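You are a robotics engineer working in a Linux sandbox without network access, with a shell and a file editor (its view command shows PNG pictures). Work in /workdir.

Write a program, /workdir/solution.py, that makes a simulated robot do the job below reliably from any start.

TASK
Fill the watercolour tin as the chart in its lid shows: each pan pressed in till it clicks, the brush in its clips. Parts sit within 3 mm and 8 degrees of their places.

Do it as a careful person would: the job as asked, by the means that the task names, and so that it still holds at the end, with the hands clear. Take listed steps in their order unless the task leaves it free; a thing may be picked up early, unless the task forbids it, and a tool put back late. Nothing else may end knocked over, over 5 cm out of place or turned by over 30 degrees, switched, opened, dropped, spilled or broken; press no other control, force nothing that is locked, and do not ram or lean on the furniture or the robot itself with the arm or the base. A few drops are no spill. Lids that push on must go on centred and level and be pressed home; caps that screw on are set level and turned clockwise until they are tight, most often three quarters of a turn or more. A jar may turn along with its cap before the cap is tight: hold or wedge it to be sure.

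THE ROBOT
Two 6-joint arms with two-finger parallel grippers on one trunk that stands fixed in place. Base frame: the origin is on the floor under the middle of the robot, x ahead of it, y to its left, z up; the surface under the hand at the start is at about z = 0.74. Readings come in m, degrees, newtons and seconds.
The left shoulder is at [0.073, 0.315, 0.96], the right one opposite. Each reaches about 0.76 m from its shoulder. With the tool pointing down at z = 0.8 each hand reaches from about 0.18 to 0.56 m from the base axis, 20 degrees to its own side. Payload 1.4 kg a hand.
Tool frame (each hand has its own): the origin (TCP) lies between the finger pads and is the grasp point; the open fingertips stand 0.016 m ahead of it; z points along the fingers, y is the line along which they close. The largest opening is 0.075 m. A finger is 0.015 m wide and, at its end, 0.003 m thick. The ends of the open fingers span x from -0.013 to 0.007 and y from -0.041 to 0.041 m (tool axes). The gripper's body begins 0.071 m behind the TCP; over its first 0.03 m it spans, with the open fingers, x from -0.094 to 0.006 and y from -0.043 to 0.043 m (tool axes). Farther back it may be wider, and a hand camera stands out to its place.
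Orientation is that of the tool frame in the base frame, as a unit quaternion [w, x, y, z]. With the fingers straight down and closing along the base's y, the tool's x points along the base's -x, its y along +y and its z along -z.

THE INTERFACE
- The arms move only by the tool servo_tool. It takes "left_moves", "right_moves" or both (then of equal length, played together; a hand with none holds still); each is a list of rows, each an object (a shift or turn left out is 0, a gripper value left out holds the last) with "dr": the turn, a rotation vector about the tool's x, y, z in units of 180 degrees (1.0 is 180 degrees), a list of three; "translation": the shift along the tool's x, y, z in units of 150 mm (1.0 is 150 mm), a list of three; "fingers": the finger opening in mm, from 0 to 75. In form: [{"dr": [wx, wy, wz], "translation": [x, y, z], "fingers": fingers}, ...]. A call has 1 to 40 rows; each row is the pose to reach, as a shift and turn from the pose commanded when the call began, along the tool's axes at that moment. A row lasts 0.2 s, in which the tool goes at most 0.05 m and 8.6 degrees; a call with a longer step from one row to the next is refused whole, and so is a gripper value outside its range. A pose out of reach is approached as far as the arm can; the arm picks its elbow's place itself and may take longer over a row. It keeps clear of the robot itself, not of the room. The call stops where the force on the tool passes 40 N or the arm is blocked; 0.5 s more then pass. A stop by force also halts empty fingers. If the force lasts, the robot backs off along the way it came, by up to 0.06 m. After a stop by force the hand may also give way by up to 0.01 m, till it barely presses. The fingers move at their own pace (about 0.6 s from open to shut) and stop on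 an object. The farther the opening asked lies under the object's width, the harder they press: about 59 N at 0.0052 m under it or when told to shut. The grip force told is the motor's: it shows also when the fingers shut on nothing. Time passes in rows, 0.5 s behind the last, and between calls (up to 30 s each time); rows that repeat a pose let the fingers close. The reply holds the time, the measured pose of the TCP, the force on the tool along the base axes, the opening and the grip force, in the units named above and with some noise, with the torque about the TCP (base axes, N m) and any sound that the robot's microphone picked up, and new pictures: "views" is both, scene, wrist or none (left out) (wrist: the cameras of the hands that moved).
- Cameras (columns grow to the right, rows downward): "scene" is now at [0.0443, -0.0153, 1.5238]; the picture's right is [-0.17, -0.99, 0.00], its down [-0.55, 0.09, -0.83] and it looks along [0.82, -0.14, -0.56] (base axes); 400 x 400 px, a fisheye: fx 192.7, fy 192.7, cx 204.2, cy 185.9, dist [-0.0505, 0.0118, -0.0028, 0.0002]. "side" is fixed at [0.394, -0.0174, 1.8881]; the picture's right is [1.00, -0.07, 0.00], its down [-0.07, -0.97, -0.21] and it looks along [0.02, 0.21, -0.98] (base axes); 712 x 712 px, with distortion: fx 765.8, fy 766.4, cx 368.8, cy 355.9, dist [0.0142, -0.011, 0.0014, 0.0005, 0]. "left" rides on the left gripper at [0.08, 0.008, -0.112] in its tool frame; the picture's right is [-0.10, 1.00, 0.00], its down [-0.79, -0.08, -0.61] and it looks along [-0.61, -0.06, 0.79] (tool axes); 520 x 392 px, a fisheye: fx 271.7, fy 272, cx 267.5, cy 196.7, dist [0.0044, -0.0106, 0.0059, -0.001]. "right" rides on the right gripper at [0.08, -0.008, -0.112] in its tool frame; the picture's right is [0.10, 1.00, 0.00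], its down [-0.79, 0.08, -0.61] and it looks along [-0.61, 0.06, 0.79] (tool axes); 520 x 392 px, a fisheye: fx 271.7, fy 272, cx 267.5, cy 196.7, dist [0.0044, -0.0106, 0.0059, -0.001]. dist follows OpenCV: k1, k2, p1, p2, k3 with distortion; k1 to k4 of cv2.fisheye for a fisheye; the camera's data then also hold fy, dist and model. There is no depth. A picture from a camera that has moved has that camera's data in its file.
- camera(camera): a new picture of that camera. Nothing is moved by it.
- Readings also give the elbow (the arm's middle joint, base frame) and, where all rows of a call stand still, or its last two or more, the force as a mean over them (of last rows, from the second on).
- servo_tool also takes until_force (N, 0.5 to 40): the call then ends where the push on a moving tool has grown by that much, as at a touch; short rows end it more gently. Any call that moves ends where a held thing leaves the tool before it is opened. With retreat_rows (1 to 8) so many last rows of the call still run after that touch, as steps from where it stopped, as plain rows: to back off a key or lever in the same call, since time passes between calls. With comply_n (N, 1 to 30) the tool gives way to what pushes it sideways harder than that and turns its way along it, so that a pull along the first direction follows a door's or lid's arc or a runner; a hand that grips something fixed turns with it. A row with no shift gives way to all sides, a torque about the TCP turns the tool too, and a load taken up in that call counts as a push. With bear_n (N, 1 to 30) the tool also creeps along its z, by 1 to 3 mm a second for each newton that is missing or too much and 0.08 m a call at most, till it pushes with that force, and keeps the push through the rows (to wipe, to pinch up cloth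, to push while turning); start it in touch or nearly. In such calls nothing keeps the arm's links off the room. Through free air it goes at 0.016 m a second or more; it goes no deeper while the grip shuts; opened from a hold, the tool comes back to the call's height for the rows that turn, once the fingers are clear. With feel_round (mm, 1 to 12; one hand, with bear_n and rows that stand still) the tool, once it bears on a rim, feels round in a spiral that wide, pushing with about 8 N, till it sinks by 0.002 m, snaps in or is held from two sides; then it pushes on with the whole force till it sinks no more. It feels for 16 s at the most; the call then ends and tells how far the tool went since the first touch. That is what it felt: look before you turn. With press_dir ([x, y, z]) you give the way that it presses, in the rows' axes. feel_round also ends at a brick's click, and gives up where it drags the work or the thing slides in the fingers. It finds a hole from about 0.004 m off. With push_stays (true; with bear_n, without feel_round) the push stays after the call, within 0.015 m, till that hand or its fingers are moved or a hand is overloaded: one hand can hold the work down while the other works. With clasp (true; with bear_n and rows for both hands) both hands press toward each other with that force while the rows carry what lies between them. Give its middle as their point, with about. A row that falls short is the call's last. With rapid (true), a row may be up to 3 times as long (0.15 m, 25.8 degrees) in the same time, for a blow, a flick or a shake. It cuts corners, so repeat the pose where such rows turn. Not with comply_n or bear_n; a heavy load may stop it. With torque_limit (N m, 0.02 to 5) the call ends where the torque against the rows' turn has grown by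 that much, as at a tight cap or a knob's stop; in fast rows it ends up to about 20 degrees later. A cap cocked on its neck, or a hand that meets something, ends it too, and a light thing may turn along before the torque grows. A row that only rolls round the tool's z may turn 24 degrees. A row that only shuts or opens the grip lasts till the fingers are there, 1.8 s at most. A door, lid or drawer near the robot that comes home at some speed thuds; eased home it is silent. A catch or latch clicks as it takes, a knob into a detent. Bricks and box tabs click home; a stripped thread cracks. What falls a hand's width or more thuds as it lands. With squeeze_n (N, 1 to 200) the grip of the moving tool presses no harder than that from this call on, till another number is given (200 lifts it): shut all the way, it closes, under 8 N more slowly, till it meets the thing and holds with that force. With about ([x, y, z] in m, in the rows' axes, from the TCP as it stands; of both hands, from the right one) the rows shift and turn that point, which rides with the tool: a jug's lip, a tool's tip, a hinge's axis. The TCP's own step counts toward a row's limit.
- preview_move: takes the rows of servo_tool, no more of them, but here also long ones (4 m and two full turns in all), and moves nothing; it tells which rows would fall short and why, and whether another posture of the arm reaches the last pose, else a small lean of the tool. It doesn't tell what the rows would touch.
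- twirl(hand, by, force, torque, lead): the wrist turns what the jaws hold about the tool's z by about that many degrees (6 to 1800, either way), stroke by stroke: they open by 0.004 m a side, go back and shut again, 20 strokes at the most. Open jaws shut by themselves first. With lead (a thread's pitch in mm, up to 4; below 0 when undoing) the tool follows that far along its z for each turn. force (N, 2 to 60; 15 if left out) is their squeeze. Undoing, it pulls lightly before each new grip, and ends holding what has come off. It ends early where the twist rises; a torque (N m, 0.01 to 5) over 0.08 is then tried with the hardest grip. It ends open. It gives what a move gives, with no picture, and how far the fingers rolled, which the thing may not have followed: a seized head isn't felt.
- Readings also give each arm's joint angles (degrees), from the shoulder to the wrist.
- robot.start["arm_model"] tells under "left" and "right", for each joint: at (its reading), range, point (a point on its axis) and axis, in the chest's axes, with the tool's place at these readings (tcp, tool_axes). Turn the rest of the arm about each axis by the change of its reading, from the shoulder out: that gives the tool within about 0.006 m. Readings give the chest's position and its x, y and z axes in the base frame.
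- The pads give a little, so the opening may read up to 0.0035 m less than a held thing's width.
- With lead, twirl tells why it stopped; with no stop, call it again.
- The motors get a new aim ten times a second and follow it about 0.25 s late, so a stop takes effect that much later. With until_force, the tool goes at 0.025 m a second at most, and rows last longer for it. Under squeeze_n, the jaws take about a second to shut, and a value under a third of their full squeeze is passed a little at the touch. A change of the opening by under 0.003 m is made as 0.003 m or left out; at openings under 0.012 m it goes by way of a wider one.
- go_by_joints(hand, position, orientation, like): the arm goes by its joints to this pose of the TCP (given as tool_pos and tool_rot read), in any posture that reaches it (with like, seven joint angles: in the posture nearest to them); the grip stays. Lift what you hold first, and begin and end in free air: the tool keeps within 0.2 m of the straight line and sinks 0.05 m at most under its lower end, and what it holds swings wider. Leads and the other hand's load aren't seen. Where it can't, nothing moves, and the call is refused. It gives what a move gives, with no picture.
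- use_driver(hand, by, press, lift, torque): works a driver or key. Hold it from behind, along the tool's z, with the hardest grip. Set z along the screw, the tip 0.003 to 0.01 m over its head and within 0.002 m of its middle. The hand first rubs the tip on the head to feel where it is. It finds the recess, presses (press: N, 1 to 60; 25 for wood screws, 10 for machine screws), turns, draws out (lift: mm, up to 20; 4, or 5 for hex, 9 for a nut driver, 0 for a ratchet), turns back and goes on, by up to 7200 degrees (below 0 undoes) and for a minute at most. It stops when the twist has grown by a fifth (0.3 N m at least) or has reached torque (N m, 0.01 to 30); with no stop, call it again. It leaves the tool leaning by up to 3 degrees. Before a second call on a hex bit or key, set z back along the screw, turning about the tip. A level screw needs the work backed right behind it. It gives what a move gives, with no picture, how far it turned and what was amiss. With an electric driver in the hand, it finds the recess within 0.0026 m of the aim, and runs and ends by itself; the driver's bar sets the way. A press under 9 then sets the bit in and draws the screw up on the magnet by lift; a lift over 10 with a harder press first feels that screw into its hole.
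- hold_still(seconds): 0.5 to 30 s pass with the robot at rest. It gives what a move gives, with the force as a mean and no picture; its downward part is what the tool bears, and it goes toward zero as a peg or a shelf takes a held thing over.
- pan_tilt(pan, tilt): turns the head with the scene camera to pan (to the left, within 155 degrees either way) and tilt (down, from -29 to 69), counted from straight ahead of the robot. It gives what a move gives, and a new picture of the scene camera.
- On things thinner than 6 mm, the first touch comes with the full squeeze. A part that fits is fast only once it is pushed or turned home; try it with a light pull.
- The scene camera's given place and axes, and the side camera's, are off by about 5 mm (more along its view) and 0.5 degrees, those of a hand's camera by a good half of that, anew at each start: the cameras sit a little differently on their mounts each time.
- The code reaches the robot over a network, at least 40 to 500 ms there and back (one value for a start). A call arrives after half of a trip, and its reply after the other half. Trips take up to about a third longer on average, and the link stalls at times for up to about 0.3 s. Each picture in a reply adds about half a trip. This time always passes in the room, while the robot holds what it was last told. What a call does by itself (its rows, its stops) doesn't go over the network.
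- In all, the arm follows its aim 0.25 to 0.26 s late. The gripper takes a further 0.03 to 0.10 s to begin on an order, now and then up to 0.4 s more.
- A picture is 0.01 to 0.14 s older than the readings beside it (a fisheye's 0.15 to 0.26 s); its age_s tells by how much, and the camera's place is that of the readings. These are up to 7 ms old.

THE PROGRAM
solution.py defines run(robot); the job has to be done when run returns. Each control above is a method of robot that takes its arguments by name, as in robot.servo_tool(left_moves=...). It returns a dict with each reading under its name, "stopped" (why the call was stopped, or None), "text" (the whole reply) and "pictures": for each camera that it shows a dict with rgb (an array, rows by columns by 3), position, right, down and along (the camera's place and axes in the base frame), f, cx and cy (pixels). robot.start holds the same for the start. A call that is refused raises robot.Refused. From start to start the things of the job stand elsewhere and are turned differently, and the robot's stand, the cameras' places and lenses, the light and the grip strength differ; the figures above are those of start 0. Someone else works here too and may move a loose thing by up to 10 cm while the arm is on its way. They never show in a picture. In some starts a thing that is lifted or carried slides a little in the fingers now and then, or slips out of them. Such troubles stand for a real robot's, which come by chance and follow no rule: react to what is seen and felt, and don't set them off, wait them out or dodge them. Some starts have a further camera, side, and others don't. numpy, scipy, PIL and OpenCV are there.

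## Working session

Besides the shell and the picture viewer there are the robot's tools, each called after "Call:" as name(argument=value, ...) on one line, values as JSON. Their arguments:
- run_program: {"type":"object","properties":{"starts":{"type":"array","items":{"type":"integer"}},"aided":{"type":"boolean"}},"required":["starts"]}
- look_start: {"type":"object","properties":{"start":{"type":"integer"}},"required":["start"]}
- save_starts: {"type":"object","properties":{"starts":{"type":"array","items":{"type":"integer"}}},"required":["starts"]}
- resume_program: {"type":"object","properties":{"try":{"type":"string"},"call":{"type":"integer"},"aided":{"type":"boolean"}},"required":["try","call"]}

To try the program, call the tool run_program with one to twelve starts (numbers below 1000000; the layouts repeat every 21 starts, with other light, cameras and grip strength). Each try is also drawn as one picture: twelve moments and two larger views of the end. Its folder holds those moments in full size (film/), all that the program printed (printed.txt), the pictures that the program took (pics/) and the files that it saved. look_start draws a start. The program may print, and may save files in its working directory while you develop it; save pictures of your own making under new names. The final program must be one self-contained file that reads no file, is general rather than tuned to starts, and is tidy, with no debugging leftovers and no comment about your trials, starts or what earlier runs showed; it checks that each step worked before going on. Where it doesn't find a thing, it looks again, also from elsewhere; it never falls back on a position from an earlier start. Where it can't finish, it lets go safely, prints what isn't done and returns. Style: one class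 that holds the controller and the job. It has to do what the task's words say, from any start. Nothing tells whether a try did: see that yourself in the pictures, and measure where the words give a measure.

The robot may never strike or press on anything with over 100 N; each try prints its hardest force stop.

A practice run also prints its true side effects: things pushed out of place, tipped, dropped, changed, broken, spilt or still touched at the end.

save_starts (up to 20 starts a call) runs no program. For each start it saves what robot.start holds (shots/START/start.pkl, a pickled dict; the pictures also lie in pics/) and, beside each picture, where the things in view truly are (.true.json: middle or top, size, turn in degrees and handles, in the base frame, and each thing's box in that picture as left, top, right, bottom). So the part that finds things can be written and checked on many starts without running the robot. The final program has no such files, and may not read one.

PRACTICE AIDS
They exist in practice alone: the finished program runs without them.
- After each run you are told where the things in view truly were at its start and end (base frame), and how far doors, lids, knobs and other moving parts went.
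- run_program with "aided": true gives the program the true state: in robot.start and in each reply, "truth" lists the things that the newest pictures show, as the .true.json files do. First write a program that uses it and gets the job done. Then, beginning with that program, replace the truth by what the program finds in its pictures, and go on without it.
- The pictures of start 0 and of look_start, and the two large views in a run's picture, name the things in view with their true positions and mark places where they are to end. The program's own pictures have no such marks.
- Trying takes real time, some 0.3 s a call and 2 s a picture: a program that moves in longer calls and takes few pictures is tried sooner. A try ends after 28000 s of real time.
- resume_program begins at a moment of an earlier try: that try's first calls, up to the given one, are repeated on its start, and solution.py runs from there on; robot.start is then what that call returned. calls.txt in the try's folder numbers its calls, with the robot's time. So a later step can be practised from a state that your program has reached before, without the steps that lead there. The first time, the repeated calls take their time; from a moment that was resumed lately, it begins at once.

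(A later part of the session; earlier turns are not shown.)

```bash
cd /workdir; head -120 runs/023_start29/dbg.txt | cut -c1-140
```

```text
 15   tin moved [-7.7  0.1  0. ]
 59 edge 0.651 tin [424.4 -66.8  71.4] chart [0 1 2 3 4 5 6 7] 8.288434257156595 cpu 22
 59 left [ 0.1  0.5  0.6 -0.1 -0.9 -1.2  0.2 -0.9  0.   2.1  0.4  1.4]
 59 right [-0.   0.9  0.2  1.7  0.1  0.3 -0.1 -1.2 -0.   7.4  0.3 -0.8]
 59 pur5:32(573,-219) blu6:21(423,82) bro4:19(519,-325) pin6:25(518,-254) tur4:28(525,99) ora1:1(463,-265) ora2:10(474,-277) yel4:20(470,142
 59 FETCH cadmium pan t=146
 59 Trying again: there is no way to take the thing to its place
 59 RECOVER
 61 FETCH mauve pan t=150
 61   plan right final 2.8 pitch 5 w 19 [ 30.1  46.1  -1.9 -49.4  -3.1 -48.9]
 63   stock [ 555.2 -302.1  994.6] ['yel(601,-301)']
 63   plan right final 2.4 pitch 5 w 19 [ 30.1  46.   -1.8 -49.5  -3.1 -48.9]
 65   meas err [0.5 0.3 0.3] tilt 0/0 misfit 0.043
 66     settle [ 0.    2.34  0.   -2.78  0.35 -0.6 ] [-0.05  0.64 -1.18 -0.38  0.4  -0.08]
 67     settle [ 0.   -0.05  0.    1.31 -0.26  0.14] [-0.04  0.02  0.19 -0.09  0.12 -0.13]
 67   line 11 n2 [-0.4 -0. ] z 10.4 [-1.2 -0.  -0.2]
 68   meas err [0.8 0.8 0.5] tilt 0/0 misfit 0.038
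 69     settle [ 0.48  0.72  0.   -0.86 -1.19 -0.34] [ 0.02  0.09  0.21  0.3  -0.27 -0.06]
 70     settle [ 0.   -0.2   0.   -0.47  0.23  0.05] [ 0.05  0.25 -0.16  0.51 -0.21 -0.05]
 71     settle [ 0.   -0.16  0.   -0.39  0.07 -0.  ] [ 0.01  0.16 -0.02 -0.08 -0.04  0.01]
 71   line 4 n3 [0.4 0.1] z 3.2 [0.2 0.2 0. ]
 74   sink n3 [1.5 0.1 2.2] 
 75   held [ 1.9  0.  19.1] gap 0.0177
 75   plan right final 0.6 pitch 5 w 19 [ 30.   45.9  -2.2 -48.8  -2.9 -48.8]
 78   load [ 1.8 -0.3 20. ] turn [0.  2.8 0. ] true [ 0.8 -0.6 20.2] tilt 7/5
 78   plan right final 0.6 pitch 8 w 19 [ 31.   44.1   0.7 -51.6  -5.1 -49.6]
 79 Trying again: stopped in row 11 (right hand): the held thing left the tool; the commanded pose is now the measured one
 79 RECOVER
 81   plan right final 0.6 pitch 8 w 19 [ 31.   44.1   0.7 -51.6  -5.1 -49.6]
 83 Trying again: the fingers do not hold the thing
 83 RECOVER
 85 FETCH umber pan t=204
 85   plan right final 0.8 pitch 5 w 30 [ 40.2  59.  -26.8 -38.5   3.4  30.9]
 87   plan right final 0.8 pitch 5 w 30 [ 40.1  59.  -26.8 -38.5   3.4  30.9]
 89   meas err [-0.1  0.3 -0.5] tilt 0/0 misfit 0.064
 90     settle [ 0.54  2.36  0.   -4.02 -0.42  0.72] [ 0.08 -0.01 -0.02 -0.5   0.42  0.  ]
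 91     settle [ 0.    0.02  0.    0.52 -0.63 -0.06] [-0.06 -0.02 -0.02  0.24  0.19  0.18]
 91   line 11 n2 [-1.  0.] z 11.7 [-0.1 -0.8  0.1]
 92   meas err [ 0.4  0.3 -0.3] tilt 0/0 misfit 0.079
 93     settle [ 0.    0.88  0.   -1.   -0.07 -0.14] [-0.02  0.05 -0.11  0.02  0.06  0.14]
 93   line 4 n1 [ 0.4 -0.1] z 4.5 [-0.2 -1.   0.1]
 95   sink n2 [ 1.6  0.7 -0.8] 
 96   held [ 3.3 -0.  16. ] gap 0.0288
 96   plan right final 0.8 pitch 6 w 30 [ 40.1  58.8 -26.3 -39.3   3.7  30.9]
 99   load [ 2.8  0.3 15.8] turn [-0.   0.2  0. ] true [ 2.9  0.9 15.1] tilt 3/3
 99   plan right final 0.8 pitch 6 w 30 [ 39.8  58.5 -25.8 -39.8   3.8  31. ]
101   load [ 2.8  0.  16.5] turn [0.  2.3 0. ] true [ 3.2 -0.4 15.2] tilt 3/1
102     settle [ 0.   -0.59  3.23 -6.28  0.14 -0.08] [-0.17  0.25 -0.15 -0.2   0.26  0.11]
103     settle [ 0.   -0.18  0.    0.36  0.21  0.01] [ 0.1   0.14  0.09 -0.72  0.17 -0.  ]
104 Trying again: stopped in row 9 (right hand): the held thing left the tool; the commanded pose is now the measured one
104 RECOVER
106   plan right final 0.8 pitch 8 w 30 [ 39.5  56.2 -21.6 -43.5   5.   31.1]
108 Trying again: the fingers do not hold the thing
108 RECOVER
110 FETCH gamboge pan t=261
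110   plan left final 3.8 pitch 20 w 30 [-51.6  73.1 -55.  -29.9 -16.7 -54.2]
113   plan left final 3.4 pitch 20 w 30 [-51.7  72.8 -54.4 -30.3 -16.5 -54. ]
115   meas err [-0.4 -0.2 -0.2] tilt 0/0 misfit 0.088
116     settle [ 0.    3.42  0.   -6.5   0.68 -2.23] [-0.12  0.67  0.01  0.83 -0.78  0.86]
117     settle [ 0.   -0.67  0.   -0.84  1.07 -0.83] [-0.04  0.36  0.01  0.54 -0.69  0.62]
118     settle [ 0.   -0.36  0.   -0.56  0.79 -0.6 ] [ 0.01  0.36 -0.02  0.94 -0.39  0.61]
119     settle [ 0.   -0.35  0.   -0.91  0.36 -0.61] [-0.06  0.32  0.    0.73 -0.24  0.72]
120     settle [ 0.49 -0.34  0.   -0.73 -0.79 -0.83] [ 0.03  0.3  -0.    0.6  -0.32  0.3 ]
120   line 9 n5 [-2.6 -0. ] z 7.1 [0.6 0.4 0.2]
121   meas err [-0.4  0.7 -0.1] tilt 0/0 misfit 0.163
122     settle [ 0.    0.47  0.   -1.01  0.84  1.17] [-0.04  0.75  0.02  0.64 -0.25  0.45]
123     settle [ 0.   -0.76  0.   -0.67  0.35 -0.44] [ 0.07  0.62 -0.01  0.45 -0.33  0.33]
124     settle [ 0.   -0.62  0.   -0.44  0.17 -0.35] [-0.02  0.51  0.    0.34 -0.17  0.47]
125     settle [ 0.   -0.51  0.   -0.35  0.23 -0.46] [ 0.11  0.48  0.    0.26 -0.34  0.24]
126     settle [ 0.   -0.48  0.   -0.26  0.06 -0.27] [-0.08  0.43  0.01  0.45 -0.05  0.38]
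127     settle [ 0.   -0.43  0.   -0.46  0.24 -0.36] [ 0.01  0.4  -0.01 -0.04 -0.24  0.25]
128     settle [ 0.   -0.4   0.    0.06  0.22 -0.25] [ 0.    0.33  0.01 -0.07 -0.12  0.25]
128   line 4 n7 [ 0.1 -0.6] z 2.1 [0.7 0.8 0.2]
129   sink n1 [-1.1 -1.  -1.6] 
130   held [ 2.5  0.  16.3] gap 0.0288
130   plan left final 2.6 pitch 20 w 30 [-51.5  72.1 -52.6 -31.6 -16.9 -54.1]
133   load [ 2.  -0.2 16.7] turn [-0.1  3.6  0.1] true [ 2.2  0.3 17.5] tilt 18/16
133   plan left final 2.9 pitch 24 w 30 [-50.3  68.2 -44.3 -37.6 -20.2 -54.6]
135   load [ 2.1  0.  16.7] turn [-0.   3.7  0. ] true [ 3.3  0.6 17.1] tilt 2/3
136     settle [ 0.    1.08  0.   -3.27 -0.16 -0.23] [-0.    1.11 -0.27  0.58 -0.59  0.42]
137     settle [ 0.   -0.98  0.   -0.37  0.6  -0.42] [ 0.07  0.59 -0.1   0.08 -0.69  0.36]
138     settle [-0.51 -0.62  0.    0.02  2.   -0.21] [ 0.19  0.53 -0.   -0.03 -0.71  0.21]
139     settle [ 0.   -0.5   0.    0.02  0.15 -0.27] [-0.04  0.43  0.01 -0.03 -0.74  0.27]
140     settle [ 0.   -0.44  0.    0.03  0.87 -0.26] [-0.03  0.42 -0.12 -0.04 -0.77  0.26]
141     settle [ 0.   -0.37  0.    0.13  0.85 -0.25] [ 0.03  0.31 -0.16  0.2  -0.25  0.25]
141   line 16 n6 [-0.9  0. ] z 14.5 [0.1 0.7 0.2]
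142   load [ 2.1  0.  16.7] turn [-0.   3.6  0. ] true [ 4.6  0.6 17.5] tilt 1/4
143     settle [ 0.    0.53  0.   -0.72  0.04 -0.3 ] [-0.02  0.62 -0.    0.21 -0.14  0.19]
144     settle [ 0.   -0.63  0.   -0.2   0.2  -0.18] [-0.01  0.5  -0.35  0.01 -0.41  0.29]
145     settle [ 0.   -0.34  0.    0.27  0.44 -0.29] [-0.04  0.28 -0.08  0.42 -0.54  0.29]
146     settle [ 0.   -0.25  0.   -0.36  0.67 -0.28] [-0.01  0.25 -0.11  0.55 -0.37  0.28]
147     settle [ 0.   -0.2   0.   -0.46  0.39 -0.27] [ 0.07  0.11  0.01 -0.27 -0.47  0.27]
147   line 8 n5 [-0.2 -1.2] z 8.4 [0.1 1.1 0.2]
148   load [ 2.  -0.4 16.8] turn [-0.   3.4  0.1] true [ 3.7  1.  17.6] tilt 1/4
149     settle [ 0.   -0.13  0.    0.24  0.43 -0.29] [-0.    0.13 -0.2   0.2  -0.33  0.29]
150     settle [ 0.   -0.04  0.   -0.04  0.34 -0.3 ] [ 0.02  0.02 -0.61  0.05 -0.44  0.3 ]
151     settle [ 0.    0.28  0.    0.43  0.39 -0.31] [-0.13  0.64 -0.1   1.37 -1.38  0.75]
152     settle [ 0.   -0.62  0.   -1.28  1.77 -0.71] [ 0.06  0.51 -0.59 -0.01 -0.19  0.37]
153     settle [ 0.   -0.22  0.    0.47  0.01 -0.4 ] [ 0.04  0.18 -0.83  0.01  0.    0.29]
154     settle [ 0.   -0.67  1.86 -0.81 -0.11 -0.3 ] [-0.04  0.41  0.42 -0.53  0.1   0.3 ]
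155     settle [ 0.   -0.62  0.    0.21  0.03 -0.28] [-0.05  0.58 -0.35  0.73 -0.11  0.28]
156     settle [ 0.   -0.42  0.   -0.45  0.27 -0.26] [-0.01  0.4  -0.29  0.09 -0.28  0.27]
156   line 8 n8 [-0.7 -0.9] z 6.8 [0.2 0.7 0.2]
159   sink n3 [-0.6 -1.5  3.1] true [-2.8 -5.6  4. ] yaw 2 tilt 3
160    F [-2.3, 2.4, 14.0] press 0.7717 true [-2.8 -5.6  4. ] yaw 2 tilt 3
161    F [-1.7, 2.1, 19.8] press 0.7701 true [-3.7 -6.   4. ] yaw 2 tilt 3
162    F [-2.2, 1.9, 24.4] press 0.7671 true [-3.7 -6.   4. ] yaw 2 tilt 3
163    F [-1.7, 2.2, 24.6] press 0.7666 true [-3.7 -6.   4. ] yaw 2 tilt 2
164    F [-0.9, 1.6, 2.3] press 0.7738 true [-3.7 -6.   4. ] yaw 2 tilt 2
166   load [ 1.7  0.2 16.7] turn [-0.  4.  0.] true [ 5.1  0.7 17.6] tilt 2/1
167     settle [ 0.   -2.65  5.76 -4.83 -0.22 -1.74] [-0.05  0.59  0.11 -0.17 -0.29  0.23]
168     settle [ 0.   -0.65  0.    0.08  0.43 -0.21] [ 0.03  0.59 -0.39 -0.07  0.08  0.21]
169     settle [ 0.   -0.39  0.    0.39 -0.18 -0.23] [-0.12  0.39 -0.53  1.02 -0.31  0.22]
170     settle [ 0.   -0.15  0.   -0.59  0.66 -0.18] [ 0.02  0.14  0.03  0.4  -0.05  0.3 ]
170   line 16 n4 [-1.4  1.5] z 14.8 [ 0.2 -0.5  0.3]
171   load [ 1.8 -0.7 16.9] turn [-0.   4.4  0.1] true [ 4.1  1.3 16. ] tilt 1/2
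172     settle [ 0.    0.8   0.   -1.14 -0.05 -0.35] [-0.06  0.99 -0.28  0.16 -0.06  0.25]
173     settle [ 0.   -1.62  1.55 -1.19  0.24 -0.22] [ 0.15  0.67 -1.08  0.67 -0.33  0.33]
173   line 8 n2 [ 0.6 -0.3] z 7.9 [-0.3 -0.3  0.4]
174   load [ 1.8 -0.7 16.8] turn [-0.   4.2  0.1] true [ 3.9  0.2 17.4] tilt 0/2
```

```bash
cd /workdir; for r in 29 30; do echo == $r; grep -E "FETCH|Trying|heard|DONE|left .*(pan|brush)|sink.*true" runs/023_start$r/dbg.txt | cut -c1-100 | sed 's/; the comm.*//;s/Trying again/!/' | head -95; done
```

```text
== 29
 59 FETCH cadmium pan t=146
 59 !: there is no way to take the thing to its place
 61 FETCH mauve pan t=150
 79 !: stopped in row 11 (right hand): the held thing left the tool
 83 !: the fingers do not hold the thing
 85 FETCH umber pan t=204
104 !: stopped in row 9 (right hand): the held thing left the tool
108 !: the fingers do not hold the thing
110 FETCH gamboge pan t=261
159   sink n3 [-0.6 -1.5  3.1] true [-2.8 -5.6  4. ] yaw 2 tilt 3
179   sink n1 [-2.7 -0.8  0.2] true [ 0.5 -0.1  1. ] yaw 0 tilt 1
198   sink n2 [-1.6 -1.7  0.9] true [ 0.5 -0.1  1. ] yaw 0 tilt 3
218   sink n1 [-1.5  1.   0.6] true [0.2 0.8 1. ] yaw 0 tilt 2
224   left gamboge pan true [ 3.5  7.2 11. ] yaw 1 tilt 2
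230   sink n1 [-5.2  1.6 -0. ] true [194.3 149.   -5. ] yaw 22 tilt 3
234   left gamboge pan true [194.2 152.2  -5. ] yaw 23 tilt 0
234 FETCH crimson pan t=586
272   sink n1 [-1.1 -0.2 -0.1] true [ 0.1 -0.8  1. ] yaw 1 tilt 2
274    heard snap
276   DONE crimson pan true [ 0.1 -0.8  0. ] yaw 1 tilt 0
276 FETCH cobalt pan t=704
315   sink n1 [-1.  -0.3  1. ] true [-1.9  1.4  3. ] yaw 1 tilt 1
335   sink n1 [-0.5 -0.2 -0.3] true [ 0.1 -1.   2. ] yaw 1 tilt 1
358   sink n3 [-1.9 -0.4  1.8] true [-2.9  1.   4. ] yaw 0 tilt 1
379   sink n1 [-0.8 -0.5 -1. ] true [0.6 0.3 1. ] yaw 1 tilt 2
385   left cobalt pan true [ 3.9 11.2  9. ] yaw 1 tilt 3
391   sink n1 [-6.7  2.6 -1.2] true [152.4 165.6  -4. ] yaw -39 tilt 1
395   left cobalt pan true [152.4 165.6  -5. ] yaw -39 tilt 0
395 FETCH viridian pan t=1000
438   sink n2 [-1.3 -0.5 -0.7] true [ 0.3 -0.6  1. ] yaw -1 tilt 0
440    heard snap
442   DONE viridian pan true [ 0.3 -0.6  0. ] yaw -1 tilt 0
442 FETCH lampblack pan t=1135
487   sink n3 [-1.6 -1.   2.1] true [-0.4  0.2  1. ] yaw 1 tilt 3
512   sink n1 [-1.  -0.3  0.8] true [-0.4  0.2  2. ] yaw 1 tilt 3
539   sink n3 [-2.1 -2.3  2.5] true [ 0.9 -0.4  1. ] yaw 1 tilt 4
560   sink n1 [-1.3  1.1  0.6] true [-0.4  0.2  1. ] yaw 1 tilt 3
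566   left lampblack pan true [ 2.9  8.9 13. ] yaw 1 tilt 3
572   sink n1 [-6.   0.8 -0.3] true [145.3 143.7  -5. ] yaw -70 tilt 2
576   left lampblack pan true [145.3 143.7  -5. ] yaw -69 tilt 0
576 FETCH gamboge pan t=1482
601   sink n2 [-0.2  1.4  0.8] true [-0.4 -0.5  2. ] yaw 0 tilt 4
603    heard snap
605   DONE gamboge pan true [-0.4 -0.5  0. ] yaw 0 tilt 0
605 FETCH cadmium pan t=1552
605 !: there is no way to take the thing to its place
607 FETCH mauve pan t=1555
611 !: a thing is not where it was
613 FETCH umber pan t=1570
615 !: the pan has another colour than it seemed
617 FETCH cobalt pan t=1579
644   sink n3 [-0.3  1.   1.4] true [-0.2 -0.3  3. ] yaw 0 tilt 2
665   sink n3 [-0.7  1.1  1.3] true [ 0.2 -1.2  3. ] yaw 0 tilt 1
682   sink n3 [-1.3  0.5  2. ] true [-3.3 -0.4  4. ] yaw 0 tilt 1
698   sink n2 [-0.8 -0.3  0.8] true [-0.2 -0.3  3. ] yaw 0 tilt 1
704   left cobalt pan true [-3.1  1.8 20. ] yaw 0 tilt 1
708 !: stopped in row 15 (right hand): the held thing left the tool
712 !: the fingers do not hold the thing
714 FETCH lampblack pan t=1796
756   sink n3 [-1.2 -1.3  1.1] true [ 0.7 -0.8  3. ] yaw 0 tilt 3
779   sink n3 [-1.6 -1.2  1.1] true [-0.2 -1.1  3. ] yaw 0 tilt 3
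809   sink n3 [-1.1 -0.3  2.7] true [ 2.6 -0.1  4. ] yaw 0 tilt 2
836   sink n3 [-0.3  0.2  1.7] true [-0.2 -1.1  3. ] yaw 0 tilt 3
842   left lampblack pan true [ 4.1 11.   9. ] yaw 0 tilt 4
848   sink n1 [-5.3  2.4 -1.6] true [149.6 138.3  -5. ] yaw -70 tilt 1
852   left lampblack pan true [149.6 138.3  -5. ] yaw -70 tilt 0
852 FETCH lampblack pan t=2162
888   sink n3 [-0.3  0.2  1.6] true [ 0.7 -0.8  3. ] yaw 0 tilt 3
920   sink n3 [ 1.9 -2.2  1.9] true [ 0.8 -3.9  4. ] yaw 0 tilt 2
940   sink n3 [-0.9  0.4  3.2] true [3.6 0.2 4. ] yaw 0 tilt 2
970   sink n3 [0.1 1.6 1.9] true [ 1.7 -0.5  3. ] yaw 0 tilt 2
976   left lampblack pan true [ 6.3 13.8  6. ] yaw 1 tilt 5
985   sink n1 [-4.3  0.9 -1.5] true [149.9 137.3  -5. ] yaw -71 tilt 0
989   left lampblack pan true [149.9 137.3  -5. ] yaw -71 tilt 0
989 FETCH cadmium pan t=2532
1012   sink n2 [-0.1 -0.   0.9] true [0.2 0.1 2. ] yaw -1 tilt 4
1014    heard snap
1016   DONE cadmium pan true [0.2 0.1 0. ] yaw -1 tilt 0
1016 FETCH cobalt pan t=2600
1021 !: a thing is not where it was
1023 FETCH lampblack pan t=2614
1079   sink n3 [ 3.6 -4.   2.5] true [-1.1 -7.8  5. ] yaw 0 tilt 3
1113   sink n3 [ 6.8 -5.7  3.4] true [-1.7 -9.   4. ] yaw 0 tilt 2
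1149   sink n3 [ 6.4 -5.2  2.7] true [ 1.1 -8.   4. ] yaw 0 tilt 2
1185   sink n3 [ 3.8 -4.1  2.1] true [-1.8 -5.9  4. ] yaw 0 tilt 2
1191   left lampblack pan true [3.2 7.5 7. ] yaw 0 tilt 4
1200   sink n1 [-4.6  0.8 -1.8] true [148.9 137.   -5. ] yaw -71 tilt 0
1204   left lampblack pan true [148.9 137.   -5. ] yaw -71 tilt 0
1204 FETCH lampblack pan t=3148
1259   sink n3 [ 4.3 -5.   2.6] true [-0.8 -5.5  5. ] yaw 0 tilt 3
1294   sink n3 [ 0.2 -0.1  1.3] true [ 2.  -1.4  3. ] yaw 1 tilt 2
1330   sink n3 [ 1.2 -2.2  1.6] true [ 2.3 -2.3  3. ] yaw 0 tilt 2
1366   sink n3 [ 5.5 -4.8  1.9] true [-3.3 -7.5  4. ] yaw 0 tilt 2
1372   left lampblack pan true [2.9 5.3 7. ] yaw 0 tilt 4
1381   sink n1 [-6.   0.4 -1.5] true [148.3 138.9  -5. ] yaw -71 tilt 1
== 30
 65 FETCH cadmium pan t=160
 89   sink n2 [-0.6  0.1  0.3] true [-0.5 -0.7  2. ] yaw 0 tilt 4
 91    heard snap
 93   DONE cadmium pan true [-0.5 -0.7  0. ] yaw 0 tilt 0
 93 FETCH mauve pan t=235
120   sink n2 [-0.3  2.1  0.4] true [-0.2 -0.3  1. ] yaw 0 tilt 3
122    heard snap
124   DONE mauve pan true [-0.2 -0.3  0. ] yaw 0 tilt 0
124 FETCH umber pan t=314
153   sink n3 [-0.7 -0.3  1.3] true [-1.8 -0.   4. ] yaw 0 tilt 4
155    heard snap
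157   DONE umber pan true [ 0.2 -0.2  0. ] yaw 0 tilt 0
157 FETCH gamboge pan t=396
198   sink n2 [ 0.9 -1.5  1. ] true [ 0.4 -0.5  2. ] yaw 0 tilt 2
213   sink n1 [ 0.1 -1.   1. ] true [-0.7 -1.3  2. ] yaw 0 tilt 2
235   sink n3 [ 0.  -1.3  2.6] true [ 2.4 -0.7  4. ] yaw 0 tilt 3
259   sink n3 [1.  0.2 1.3] true [-0.6 -0.3  2. ] yaw 1 tilt 2
265   left gamboge pan true [ 0.5  0.5 17. ] yaw 1 tilt 2
272   sink n2 [-2.2  2.  -0. ] true [257.8 104.2   1. ] yaw -66 tilt 20
276   left gamboge pan true [258.1 107.2  -5. ] yaw -69 tilt 0
276 FETCH crimson pan t=709
295 !: the place has gone out of reach
311   sink n1 [0.8 0.3 1. ] true [ 0.7 -0.1  1. ] yaw 0 tilt 2
313    heard snap
315   DONE crimson pan true [ 0.7 -0.1  0. ] yaw 0 tilt 0
315 FETCH cobalt pan t=815
340   sink n2 [ 0.7 -0.   0.5] true [ 0.9 -0.7  1. ] yaw 0 tilt 0
342    heard snap
344   DONE cobalt pan true [-0.1 -0.6  0. ] yaw 0 tilt 0
344 FETCH viridian pan t=888
371   sink n2 [-0.6 -0.6  0.3] true [-0.  -0.9  2. ] yaw 0 tilt 1
392   sink n3 [0.7 0.1 1.1] true [-0.  -0.9  2. ] yaw 0 tilt 0
407   sink n3 [-0.4 -0.2  3. ] true [ 3.1 -0.2  4. ] yaw 0 tilt 1
424   sink n2 [-0.4  1.4  0.5] true [2.2 0.9 3. ] yaw 0 tilt 2
430   left viridian pan true [ 2.3  1.9 21. ] yaw 0 tilt 2
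437   sink n2 [-2.5  2.7 -0.6] true [192.6  62.3  -4. ] yaw -66 tilt 6
441   left viridian pan true [192.6  62.3  -5. ] yaw -66 tilt 0
441 FETCH lampblack pan t=1119
445 !: a thing is not where it was
447 FETCH gamboge pan t=1131
471   sink n3 [-1.4  0.4  1.7] true [1.6 1.4 3. ] yaw 0 tilt 2
491   sink n3 [-1.  -0.9  1.7] true [1.7 2.4 3. ] yaw 0 tilt 1
521   sink n3 [-1.2 -0.5  2.3] true [2.6 1.3 4. ] yaw 0 tilt 0
542   sink n3 [-0.8 -0.4  1.1] true [ 0.4 -0.8  2. ] yaw 1 tilt 4
548   left gamboge pan true [-0.4  2.3 20. ] yaw 0 tilt 4
554   sink n1 [-2.4 -0.5  0.3] true [-146.9  105.4   -1. ] yaw 55 tilt 1
558   left gamboge pan true [-147.8  106.5   -5. ] yaw 55 tilt 0
558 FETCH viridian pan t=1408
583   sink n2 [0.2 0.4 0.9] true [ 0.8 -0.4  1. ] yaw 1 tilt 1
585    heard snap
587   DONE viridian pan true [-0.2 -0.3  0. ] yaw 1 tilt 0
587 FETCH gamboge pan t=1481
614   sink n3 [-0.1 -0.2  1.2] true [-0.6 -0.7  1. ] yaw 0 tilt 1
616    heard snap
618   DONE gamboge pan true [-0.6 -0.7  0. ] yaw 0 tilt 0
621 FETCH lampblack pan t=1566
621 !: there is no way to take the thing to its place
623 FETCH lampblack pan t=1571
623 !: there is no way to take the thing to its place
625 FETCH lampblack pan t=1574
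625 !: there is no way to take the thing to its place
627 FETCH lampblack pan t=1577
627 !: there is no way to take the thing to its place
629 FETCH lampblack pan t=1581
629 !: there is no way to take the thing to its place
631 FETCH lampblack pan t=1584
631 !: there is no way to take the thing to its place
633 FETCH travel brush t=1587
659   sink n3 [ 0.3 -0.8  1. ] true [-1.6  0.   1. ] yaw 0 tilt 14
673   sink n3 [-0.2 -0.7  0.9] true [-1.5  1.   2. ] yaw 0 tilt 25
689   sink n2 [-0.3  0.1  0.9] true [-2.6  0.1  2. ] yaw 0 tilt 26
707   sink n3 [-1.3  1.   1.1] true [1.5 0.8 2. ] yaw 0 tilt 27
713   left travel brush true [-1.2  5.  17. ] yaw 0 tilt 26
721   sink n3 [-0.2 -1.1  2.1] true [221.7 131.1  -4. ] yaw 55 tilt 27
725   left travel brush true [218.8 132.3  -7. ] yaw 54 tilt 79
725 FETCH travel brush t=1799
751   sink n3 [-0.5 -0.2  1.5] true [-1.5  1.   1. ] yaw 0 tilt 77
766   sink n3 [-0.5 -0.3  1.7] true [-1.5  1.   1. ] yaw 0 tilt 75
784   sink n3 [-0.2  0.2  2.1] true [-2.6  0.1  2. ] yaw 0 tilt 74
798   sink n3 [-0.7  1.6  1.4] true [1.5 0.8 1. ] yaw 0 tilt 75
804   left travel brush true [-0.3  3.9 17. ] yaw 1 tilt 74
811   sink n2 [0.5 0.7 0.4] true [223.6 129.9  -7. ] yaw 55 tilt 62
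815   left travel brush true [223.6 129.9  -7. ] yaw 55 tilt 67
815 FETCH travel brush t=2004
845   sink n3 [-0.2  0.4  3. ] true [-0.6 -0.1  2. ] yaw 0 tilt 85
868   sink n3 [0.1 0.4 2.2] true [-0.6 -0.1  2. ] yaw 0 tilt 81
886   sink n3 [-0.1  0.7  2.8] true [ 1.4 -0.2  2. ] yaw 0 tilt 81
902   sink n3 [ 0.4 -0.3  2.8] true [-3.6  0.2  2. ] yaw 0 tilt 80
908   left travel brush true [ 0.7  3.8 12. ] yaw 0 tilt 79
916   sink n3 [-2.4  0.5  0.5] true [219.9 100.1  -6. ] yaw -65 tilt 60
920   left travel brush true [219.  100.2  -7. ] yaw -65 tilt 67
920 FETCH travel brush t=2259
948   sink n3 [-0.5  1.   2.8] true [-0.6 -0.1  1. ] yaw 0 tilt 89
963   sink n3 [-0.4  1.2  2.1] true [-0.6 -0.1  2. ] yaw 0 tilt 80
979   sink n3 [0.2 0.3 3.4] true [ 0.4 -0.1  2. ] yaw 0 tilt 79
```

```bash
cd /workdir; ls; ls dev; ls runs | tail -20; wc -l dev/p*.py; cat dev/p1.py
```

```text
dev
pics
runs
shots
solution.py
start0
__pycache__
a1.py
a2.py
an1.py
an2.pkl
an2.py
an3.py
an4.py
an5.py
an6.py
an7.py
an8.pkl
an8.py
ba1.py
ba2.pkl
ba2.py
ba3.pkl
ba3.py
ba4.pkl
ba4.py
c2.py
cam.py
chk.py
col1.pkl
col1.py
col2.py
collect.py
cols.pkl
data.py
dbg.py
e1.py
e2.py
ed.py
ef.py
exp1.py
exp2.py
fake.py
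fb1.py
fing.py
h.py
he1.py
he2.py
inhand.pkl
k2.py
kin.py
lag1.pkl
lag1.py
lag2.py
lag3.py
log009.pkl
log014.pkl
m1.png
m2.png
mont.py
mount.py
mounts.pkl
offs.pkl
ov.py
ov2.py
p1.py
p2.py
p3.py
p4.py
p4_old.py
pb2.pkl
pb2.py
pb3.py
pba.py
pf.py
reach.py
rec.py
rect.py
rl.py
show.py
summ.py
t.png
t1.py
t10.py
t11.py
t12.py
t13.py
t14.py
t2.py
t3.py
t4.py
t4_012.pkl
t4_345.pkl
t5.py
t6.py
t7.py
t8.py
t9.py
tile.py
tr.py
v1.py
v2.py
v3.py
wrapper.py
013_start26
014_start26
015_start26
016_start27
016_start28
016_start30
016_start34
016_start36
016_start37
017_start0
017_start21
018_start0
019_start0
020_start29
020_start30
021_start29
021_start30
022_start29
023_start29
023_start30
   179 dev/p1.py
   234 dev/p2.py
   395 dev/p3.py
   715 dev/p4.py
   622 dev/p4_old.py
    45 dev/pb2.py
    30 dev/pb3.py
    32 dev/pba.py
    34 dev/pf.py
  2286 total
from types import SimpleNamespace

import cv2
import numpy as np
from scipy.optimize import linear_sum_assignment
from scipy.spatial.transform import Rotation

DEG = np.pi / 180
UP = np.array([0.0, 0.0, 1.0])
TABLE = 0.74
SAFE_HEIGHT = 0.872


# ---------------------------------------------------------------- geometry

def frame(rotation=np.eye(3), origin=(0, 0, 0)):
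    """Homogeneous transform(s) from rotation(s) and origin(s)."""
    rotation, origin = np.asarray(rotation, float), np.asarray(origin, float)
    T = np.zeros(np.broadcast_shapes(rotation.shape[:-2], origin.shape[:-1]) + (4, 4))
    T[..., :3, :3], T[..., :3, 3], T[..., 3, 3] = rotation, origin, 1
    return T


def shift(origin):
    return frame(origin=origin)


def spin(axis, angle):
    """Rotation(s) about a coordinate axis."""
    angle = np.asarray(angle, float)
    T = np.tile(np.eye(4), angle.shape + (1, 1))
    i, j = (axis + 1) % 3, (axis + 2) % 3
    T[..., i, i] = T[..., j, j] = np.cos(angle)
    T[..., j, i], T[..., i, j] = np.sin(angle), -np.sin(angle)
    return T


def twist(x):
    """Transform(s) from six numbers: a rotation vector and a shift."""
    x = np.asarray(x, float)
    turns = Rotation.from_rotvec(x[..., :3].reshape(-1, 3)).as_matrix()
    return frame(turns.reshape(x.shape[:-1] + (3, 3)), x[..., 3:])


def untwist(T):
    turns = Rotation.from_matrix(T[..., :3, :3].reshape(-1, 3, 3)).as_rotvec()
    return np.concatenate([turns.reshape(T.shape[:-2] + (3,)), T[..., :3, 3]], -1)


def inverse(T):
    back = np.swapaxes(T[..., :3, :3], -1, -2)
    return frame(back, -(back @ T[..., :3, 3:])[..., 0])


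def apply(T, points):
    """Points (n, 3) through transform(s) T."""
    return np.asarray(points, float) @ np.swapaxes(T[..., :3, :3], -1, -2) + T[..., None, :3, 3]


def place(T):
    return T[..., :3, 3]


def norm(v):
    return np.linalg.norm(v, axis=-1)


def unit(v):
    return v / (norm(v)[..., None] + 1e-12)


def grid(*axes):
    """All combinations of the values given, one a row."""
    return np.stack(np.meshgrid(*axes, indexing="ij"), -1).reshape(-1, len(axes)).astype(float)


# ---------------------------------------------------------------- the arms

DOWN = frame(np.diag([-1, 1, -1]))
SHOULDER = {"left": (0.06, 0.3, 0), "right": (0.06, -0.3, 0)}
JOINT_SIGN = {"left": np.array([-1, 1, 1, 1, 1, 1]), "right": np.array([1, 1, 1, 1, -1, -1])}
JOINT_ZERO = np.array([0, 0, 90, 90, 90, 0])
JOINT_LOW = np.array([-100, -88, -64, -178, -88, -118]) * DEG
JOINT_HIGH = np.array([100, 118, 85, -2, 88, 118]) * DEG
STIFFNESS = np.array([80, 80, 80, 10, 10, 10])
PLAY = np.array([0.2, 0.05, 0.03, 0.13, 0.15, 0.09]) * DEG
DEAD_BAND = np.array([0.4, 1.3, 0.8, 1.0, 0.8, 0.8]) * DEG
RUN_UP = np.array([0, 0, 0, -0.8, 0.7, 0.7]) * DEG
FINEST_STEP = np.array([0.3, 0.2, 1, 0.09, 0.12, 0.3]) * DEG
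HIP, UPPER_ARM, FOREARM, WRIST_DROP = 0.02, 0.264, (0.245, 0, 0.06), 0.074
WRIST_TO_TOOL = (0.044, 0, 0.1664)


def forward(base, q):
    """Tool pose(s) for joint angles q."""
    T = base @ spin(2, q[..., 0]) @ shift((HIP, 0, 0)) @ spin(1, q[..., 1]) @ shift((0, 0, UPPER_ARM))
    T = T @ spin(1, q[..., 2]) @ shift(FOREARM) @ spin(1, q[..., 3]) @ shift((0, 0, -WRIST_DROP))
    return T @ spin(0, q[..., 4]) @ spin(2, q[..., 5]) @ DOWN @ shift(WRIST_TO_TOOL)


def backward(base, T):
    """Joint angles for tool pose(s) T; out of reach, the elbow lies beyond its limit."""
    wrist = inverse(base) @ T @ shift(np.negative(WRIST_TO_TOOL)) @ DOWN
    x, y, z = np.moveaxis(place(wrist), -1, 0)
    swing = np.arctan2(y, x)
    M = spin(2, -swing) @ wrist
    lean = np.arctan2(M[..., 0, 2], M[..., 2, 2])
    out, z = np.hypot(x, y) - HIP + WRIST_DROP * np.sin(lean), z + WRIST_DROP * np.cos(lean)
    fore = np.hypot(FOREARM[0], FOREARM[2])
    bend = np.arccos(np.clip((out ** 2 + z ** 2 - UPPER_ARM ** 2 - fore ** 2) / (2 * UPPER_ARM * fore), -1, 1))
    lift = np.arctan2(out, z) - np.arctan2(fore * np.sin(bend), UPPER_ARM + fore * np.cos(bend))
    elbow = bend - np.arctan2(FOREARM[0], FOREARM[2])
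    return np.stack([swing, lift, elbow, lean - lift - elbow, -np.arcsin(np.clip(M[..., 1, 2], -1, 1)),
                     np.arctan2(M[..., 1, 0], M[..., 1, 1])], -1)


def leeway(q):
    """How far joint angles stay from their limits."""
    return np.minimum(q - JOINT_LOW, JOINT_HIGH - q).min(-1)


def rise(q, height):
    """Joint angles that lift the hand almost straight up, by turning the shoulder against the wrist."""
    wrist = 1j * UPPER_ARM * np.exp(-1j * q[..., 1]) + complex(*FOREARM[::2]) * np.exp(-1j * (q[..., 1] + q[..., 2]))
    angle = np.arcsin(np.clip((wrist.imag + height) / np.abs(wrist), -0.9, 0.9)) - np.angle(wrist)
    return np.clip(q + angle[..., None] * (0, -1, 0, 1, 0, 0), JOINT_LOW + 3 * DEG, JOINT_HIGH - 3 * DEG)


def usual_lag(q):
    """How far each joint's aim lies from the joint while it turns backwards (first row) and forwards."""
    reach = norm(place(forward(np.eye(4), q))[:2])
    return (np.outer((-1, 1), (0.65, 0.7 + 2.6 * reach, 0.95, 1.4, 1.3, 1.03)) - (0, 0.33, 0.3, 0, 0, 0)) * DEG


def jacobian(base, q):
    """How the tool point moves with each joint."""
    points = place(forward(base, q[..., None, :] + np.vstack([np.zeros(6), 1e-5 * np.eye(6)])))
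    return np.swapaxes(points[..., 1:, :] - points[..., :1, :], -1, -2) / 1e-5


def hand_balls(gap):
    """The hand as balls in the tool frame: centres and radii."""
    balls = []
    for z in (0.016, 0.011, 0.004, -0.005, -0.016, -0.03, -0.045, -0.06):
        thick = np.interp(-z, (-0.016, 0.01, 0.05), (0.0025, 0.0065, 0.02))
        back = z - 0.02
        for x in np.linspace(back + thick / 2, 0.0065 - thick / 2, 3 if z > 0.01 else 5):
            balls += [(x, side * (gap + thick) / 2, z - thick / 2, thick / 2 + 0.0004) for side in (-1, 1)]
    balls += [(x, y, -0.088, 0.019) for x in (-0.078, -0.055, -0.032, -0.009) for y in (-0.03, 0, 0.03)]
    balls += [(-0.044, 0, -0.125, 0.052), (-0.044, 0, -0.19, 0.06), (0.02, 0, -0.125, 0.012),
              (0.05, 0, -0.125, 0.012), (0.087, 0, -0.121, 0.024)]
    return np.array(balls)


def clearance(poses, balls, boxes):
    """The distance from each ball, carried at each pose, to the nearest of the boxes (pose, half size)."""
    centres = apply(poses, balls[:, :3])
    least = np.full(centres.shape[:-1], np.inf)
    for pose, half in boxes:
        outside = np.abs(apply(inverse(pose), centres)) - half
        least = np.minimum(least, norm(np.maximum(outside, 0)))
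    return least - balls[:, 3]


def pinches(yaws, pitches, depth):
    """Tool poses that pinch a thing at its middle from above, the fingertips reaching down to z = depth."""
    yaw, pitch = grid(yaws, pitches).T * DEG
    tools = spin(2, yaw) @ DOWN @ spin(1, -pitch) @ shift(np.outer(np.sin(pitch), (-0.005, 0, 0)) - (0.001, 0, 0.0135))
    tips = apply(tools, [(0.0065, 0, 0.016), (-0.004, 0, 0.016)])[..., 2].min(1)
    return shift(np.outer(depth - tips, UP)) @ tools


LID = shift((0, 0.046, 0.013)) @ spin(0, 68 * DEG)


def tin_boxes(tin):
    """The tin's tray and lid as boxes."""
    return [(tin @ shift((0, 0, 0.0065)), np.array([0.103, 0.0465, 0.0065])),
            (tin @ LID @ shift((0, 0.047, -0.004)), np.array([0.103, 0.047, 0.005]))]
```

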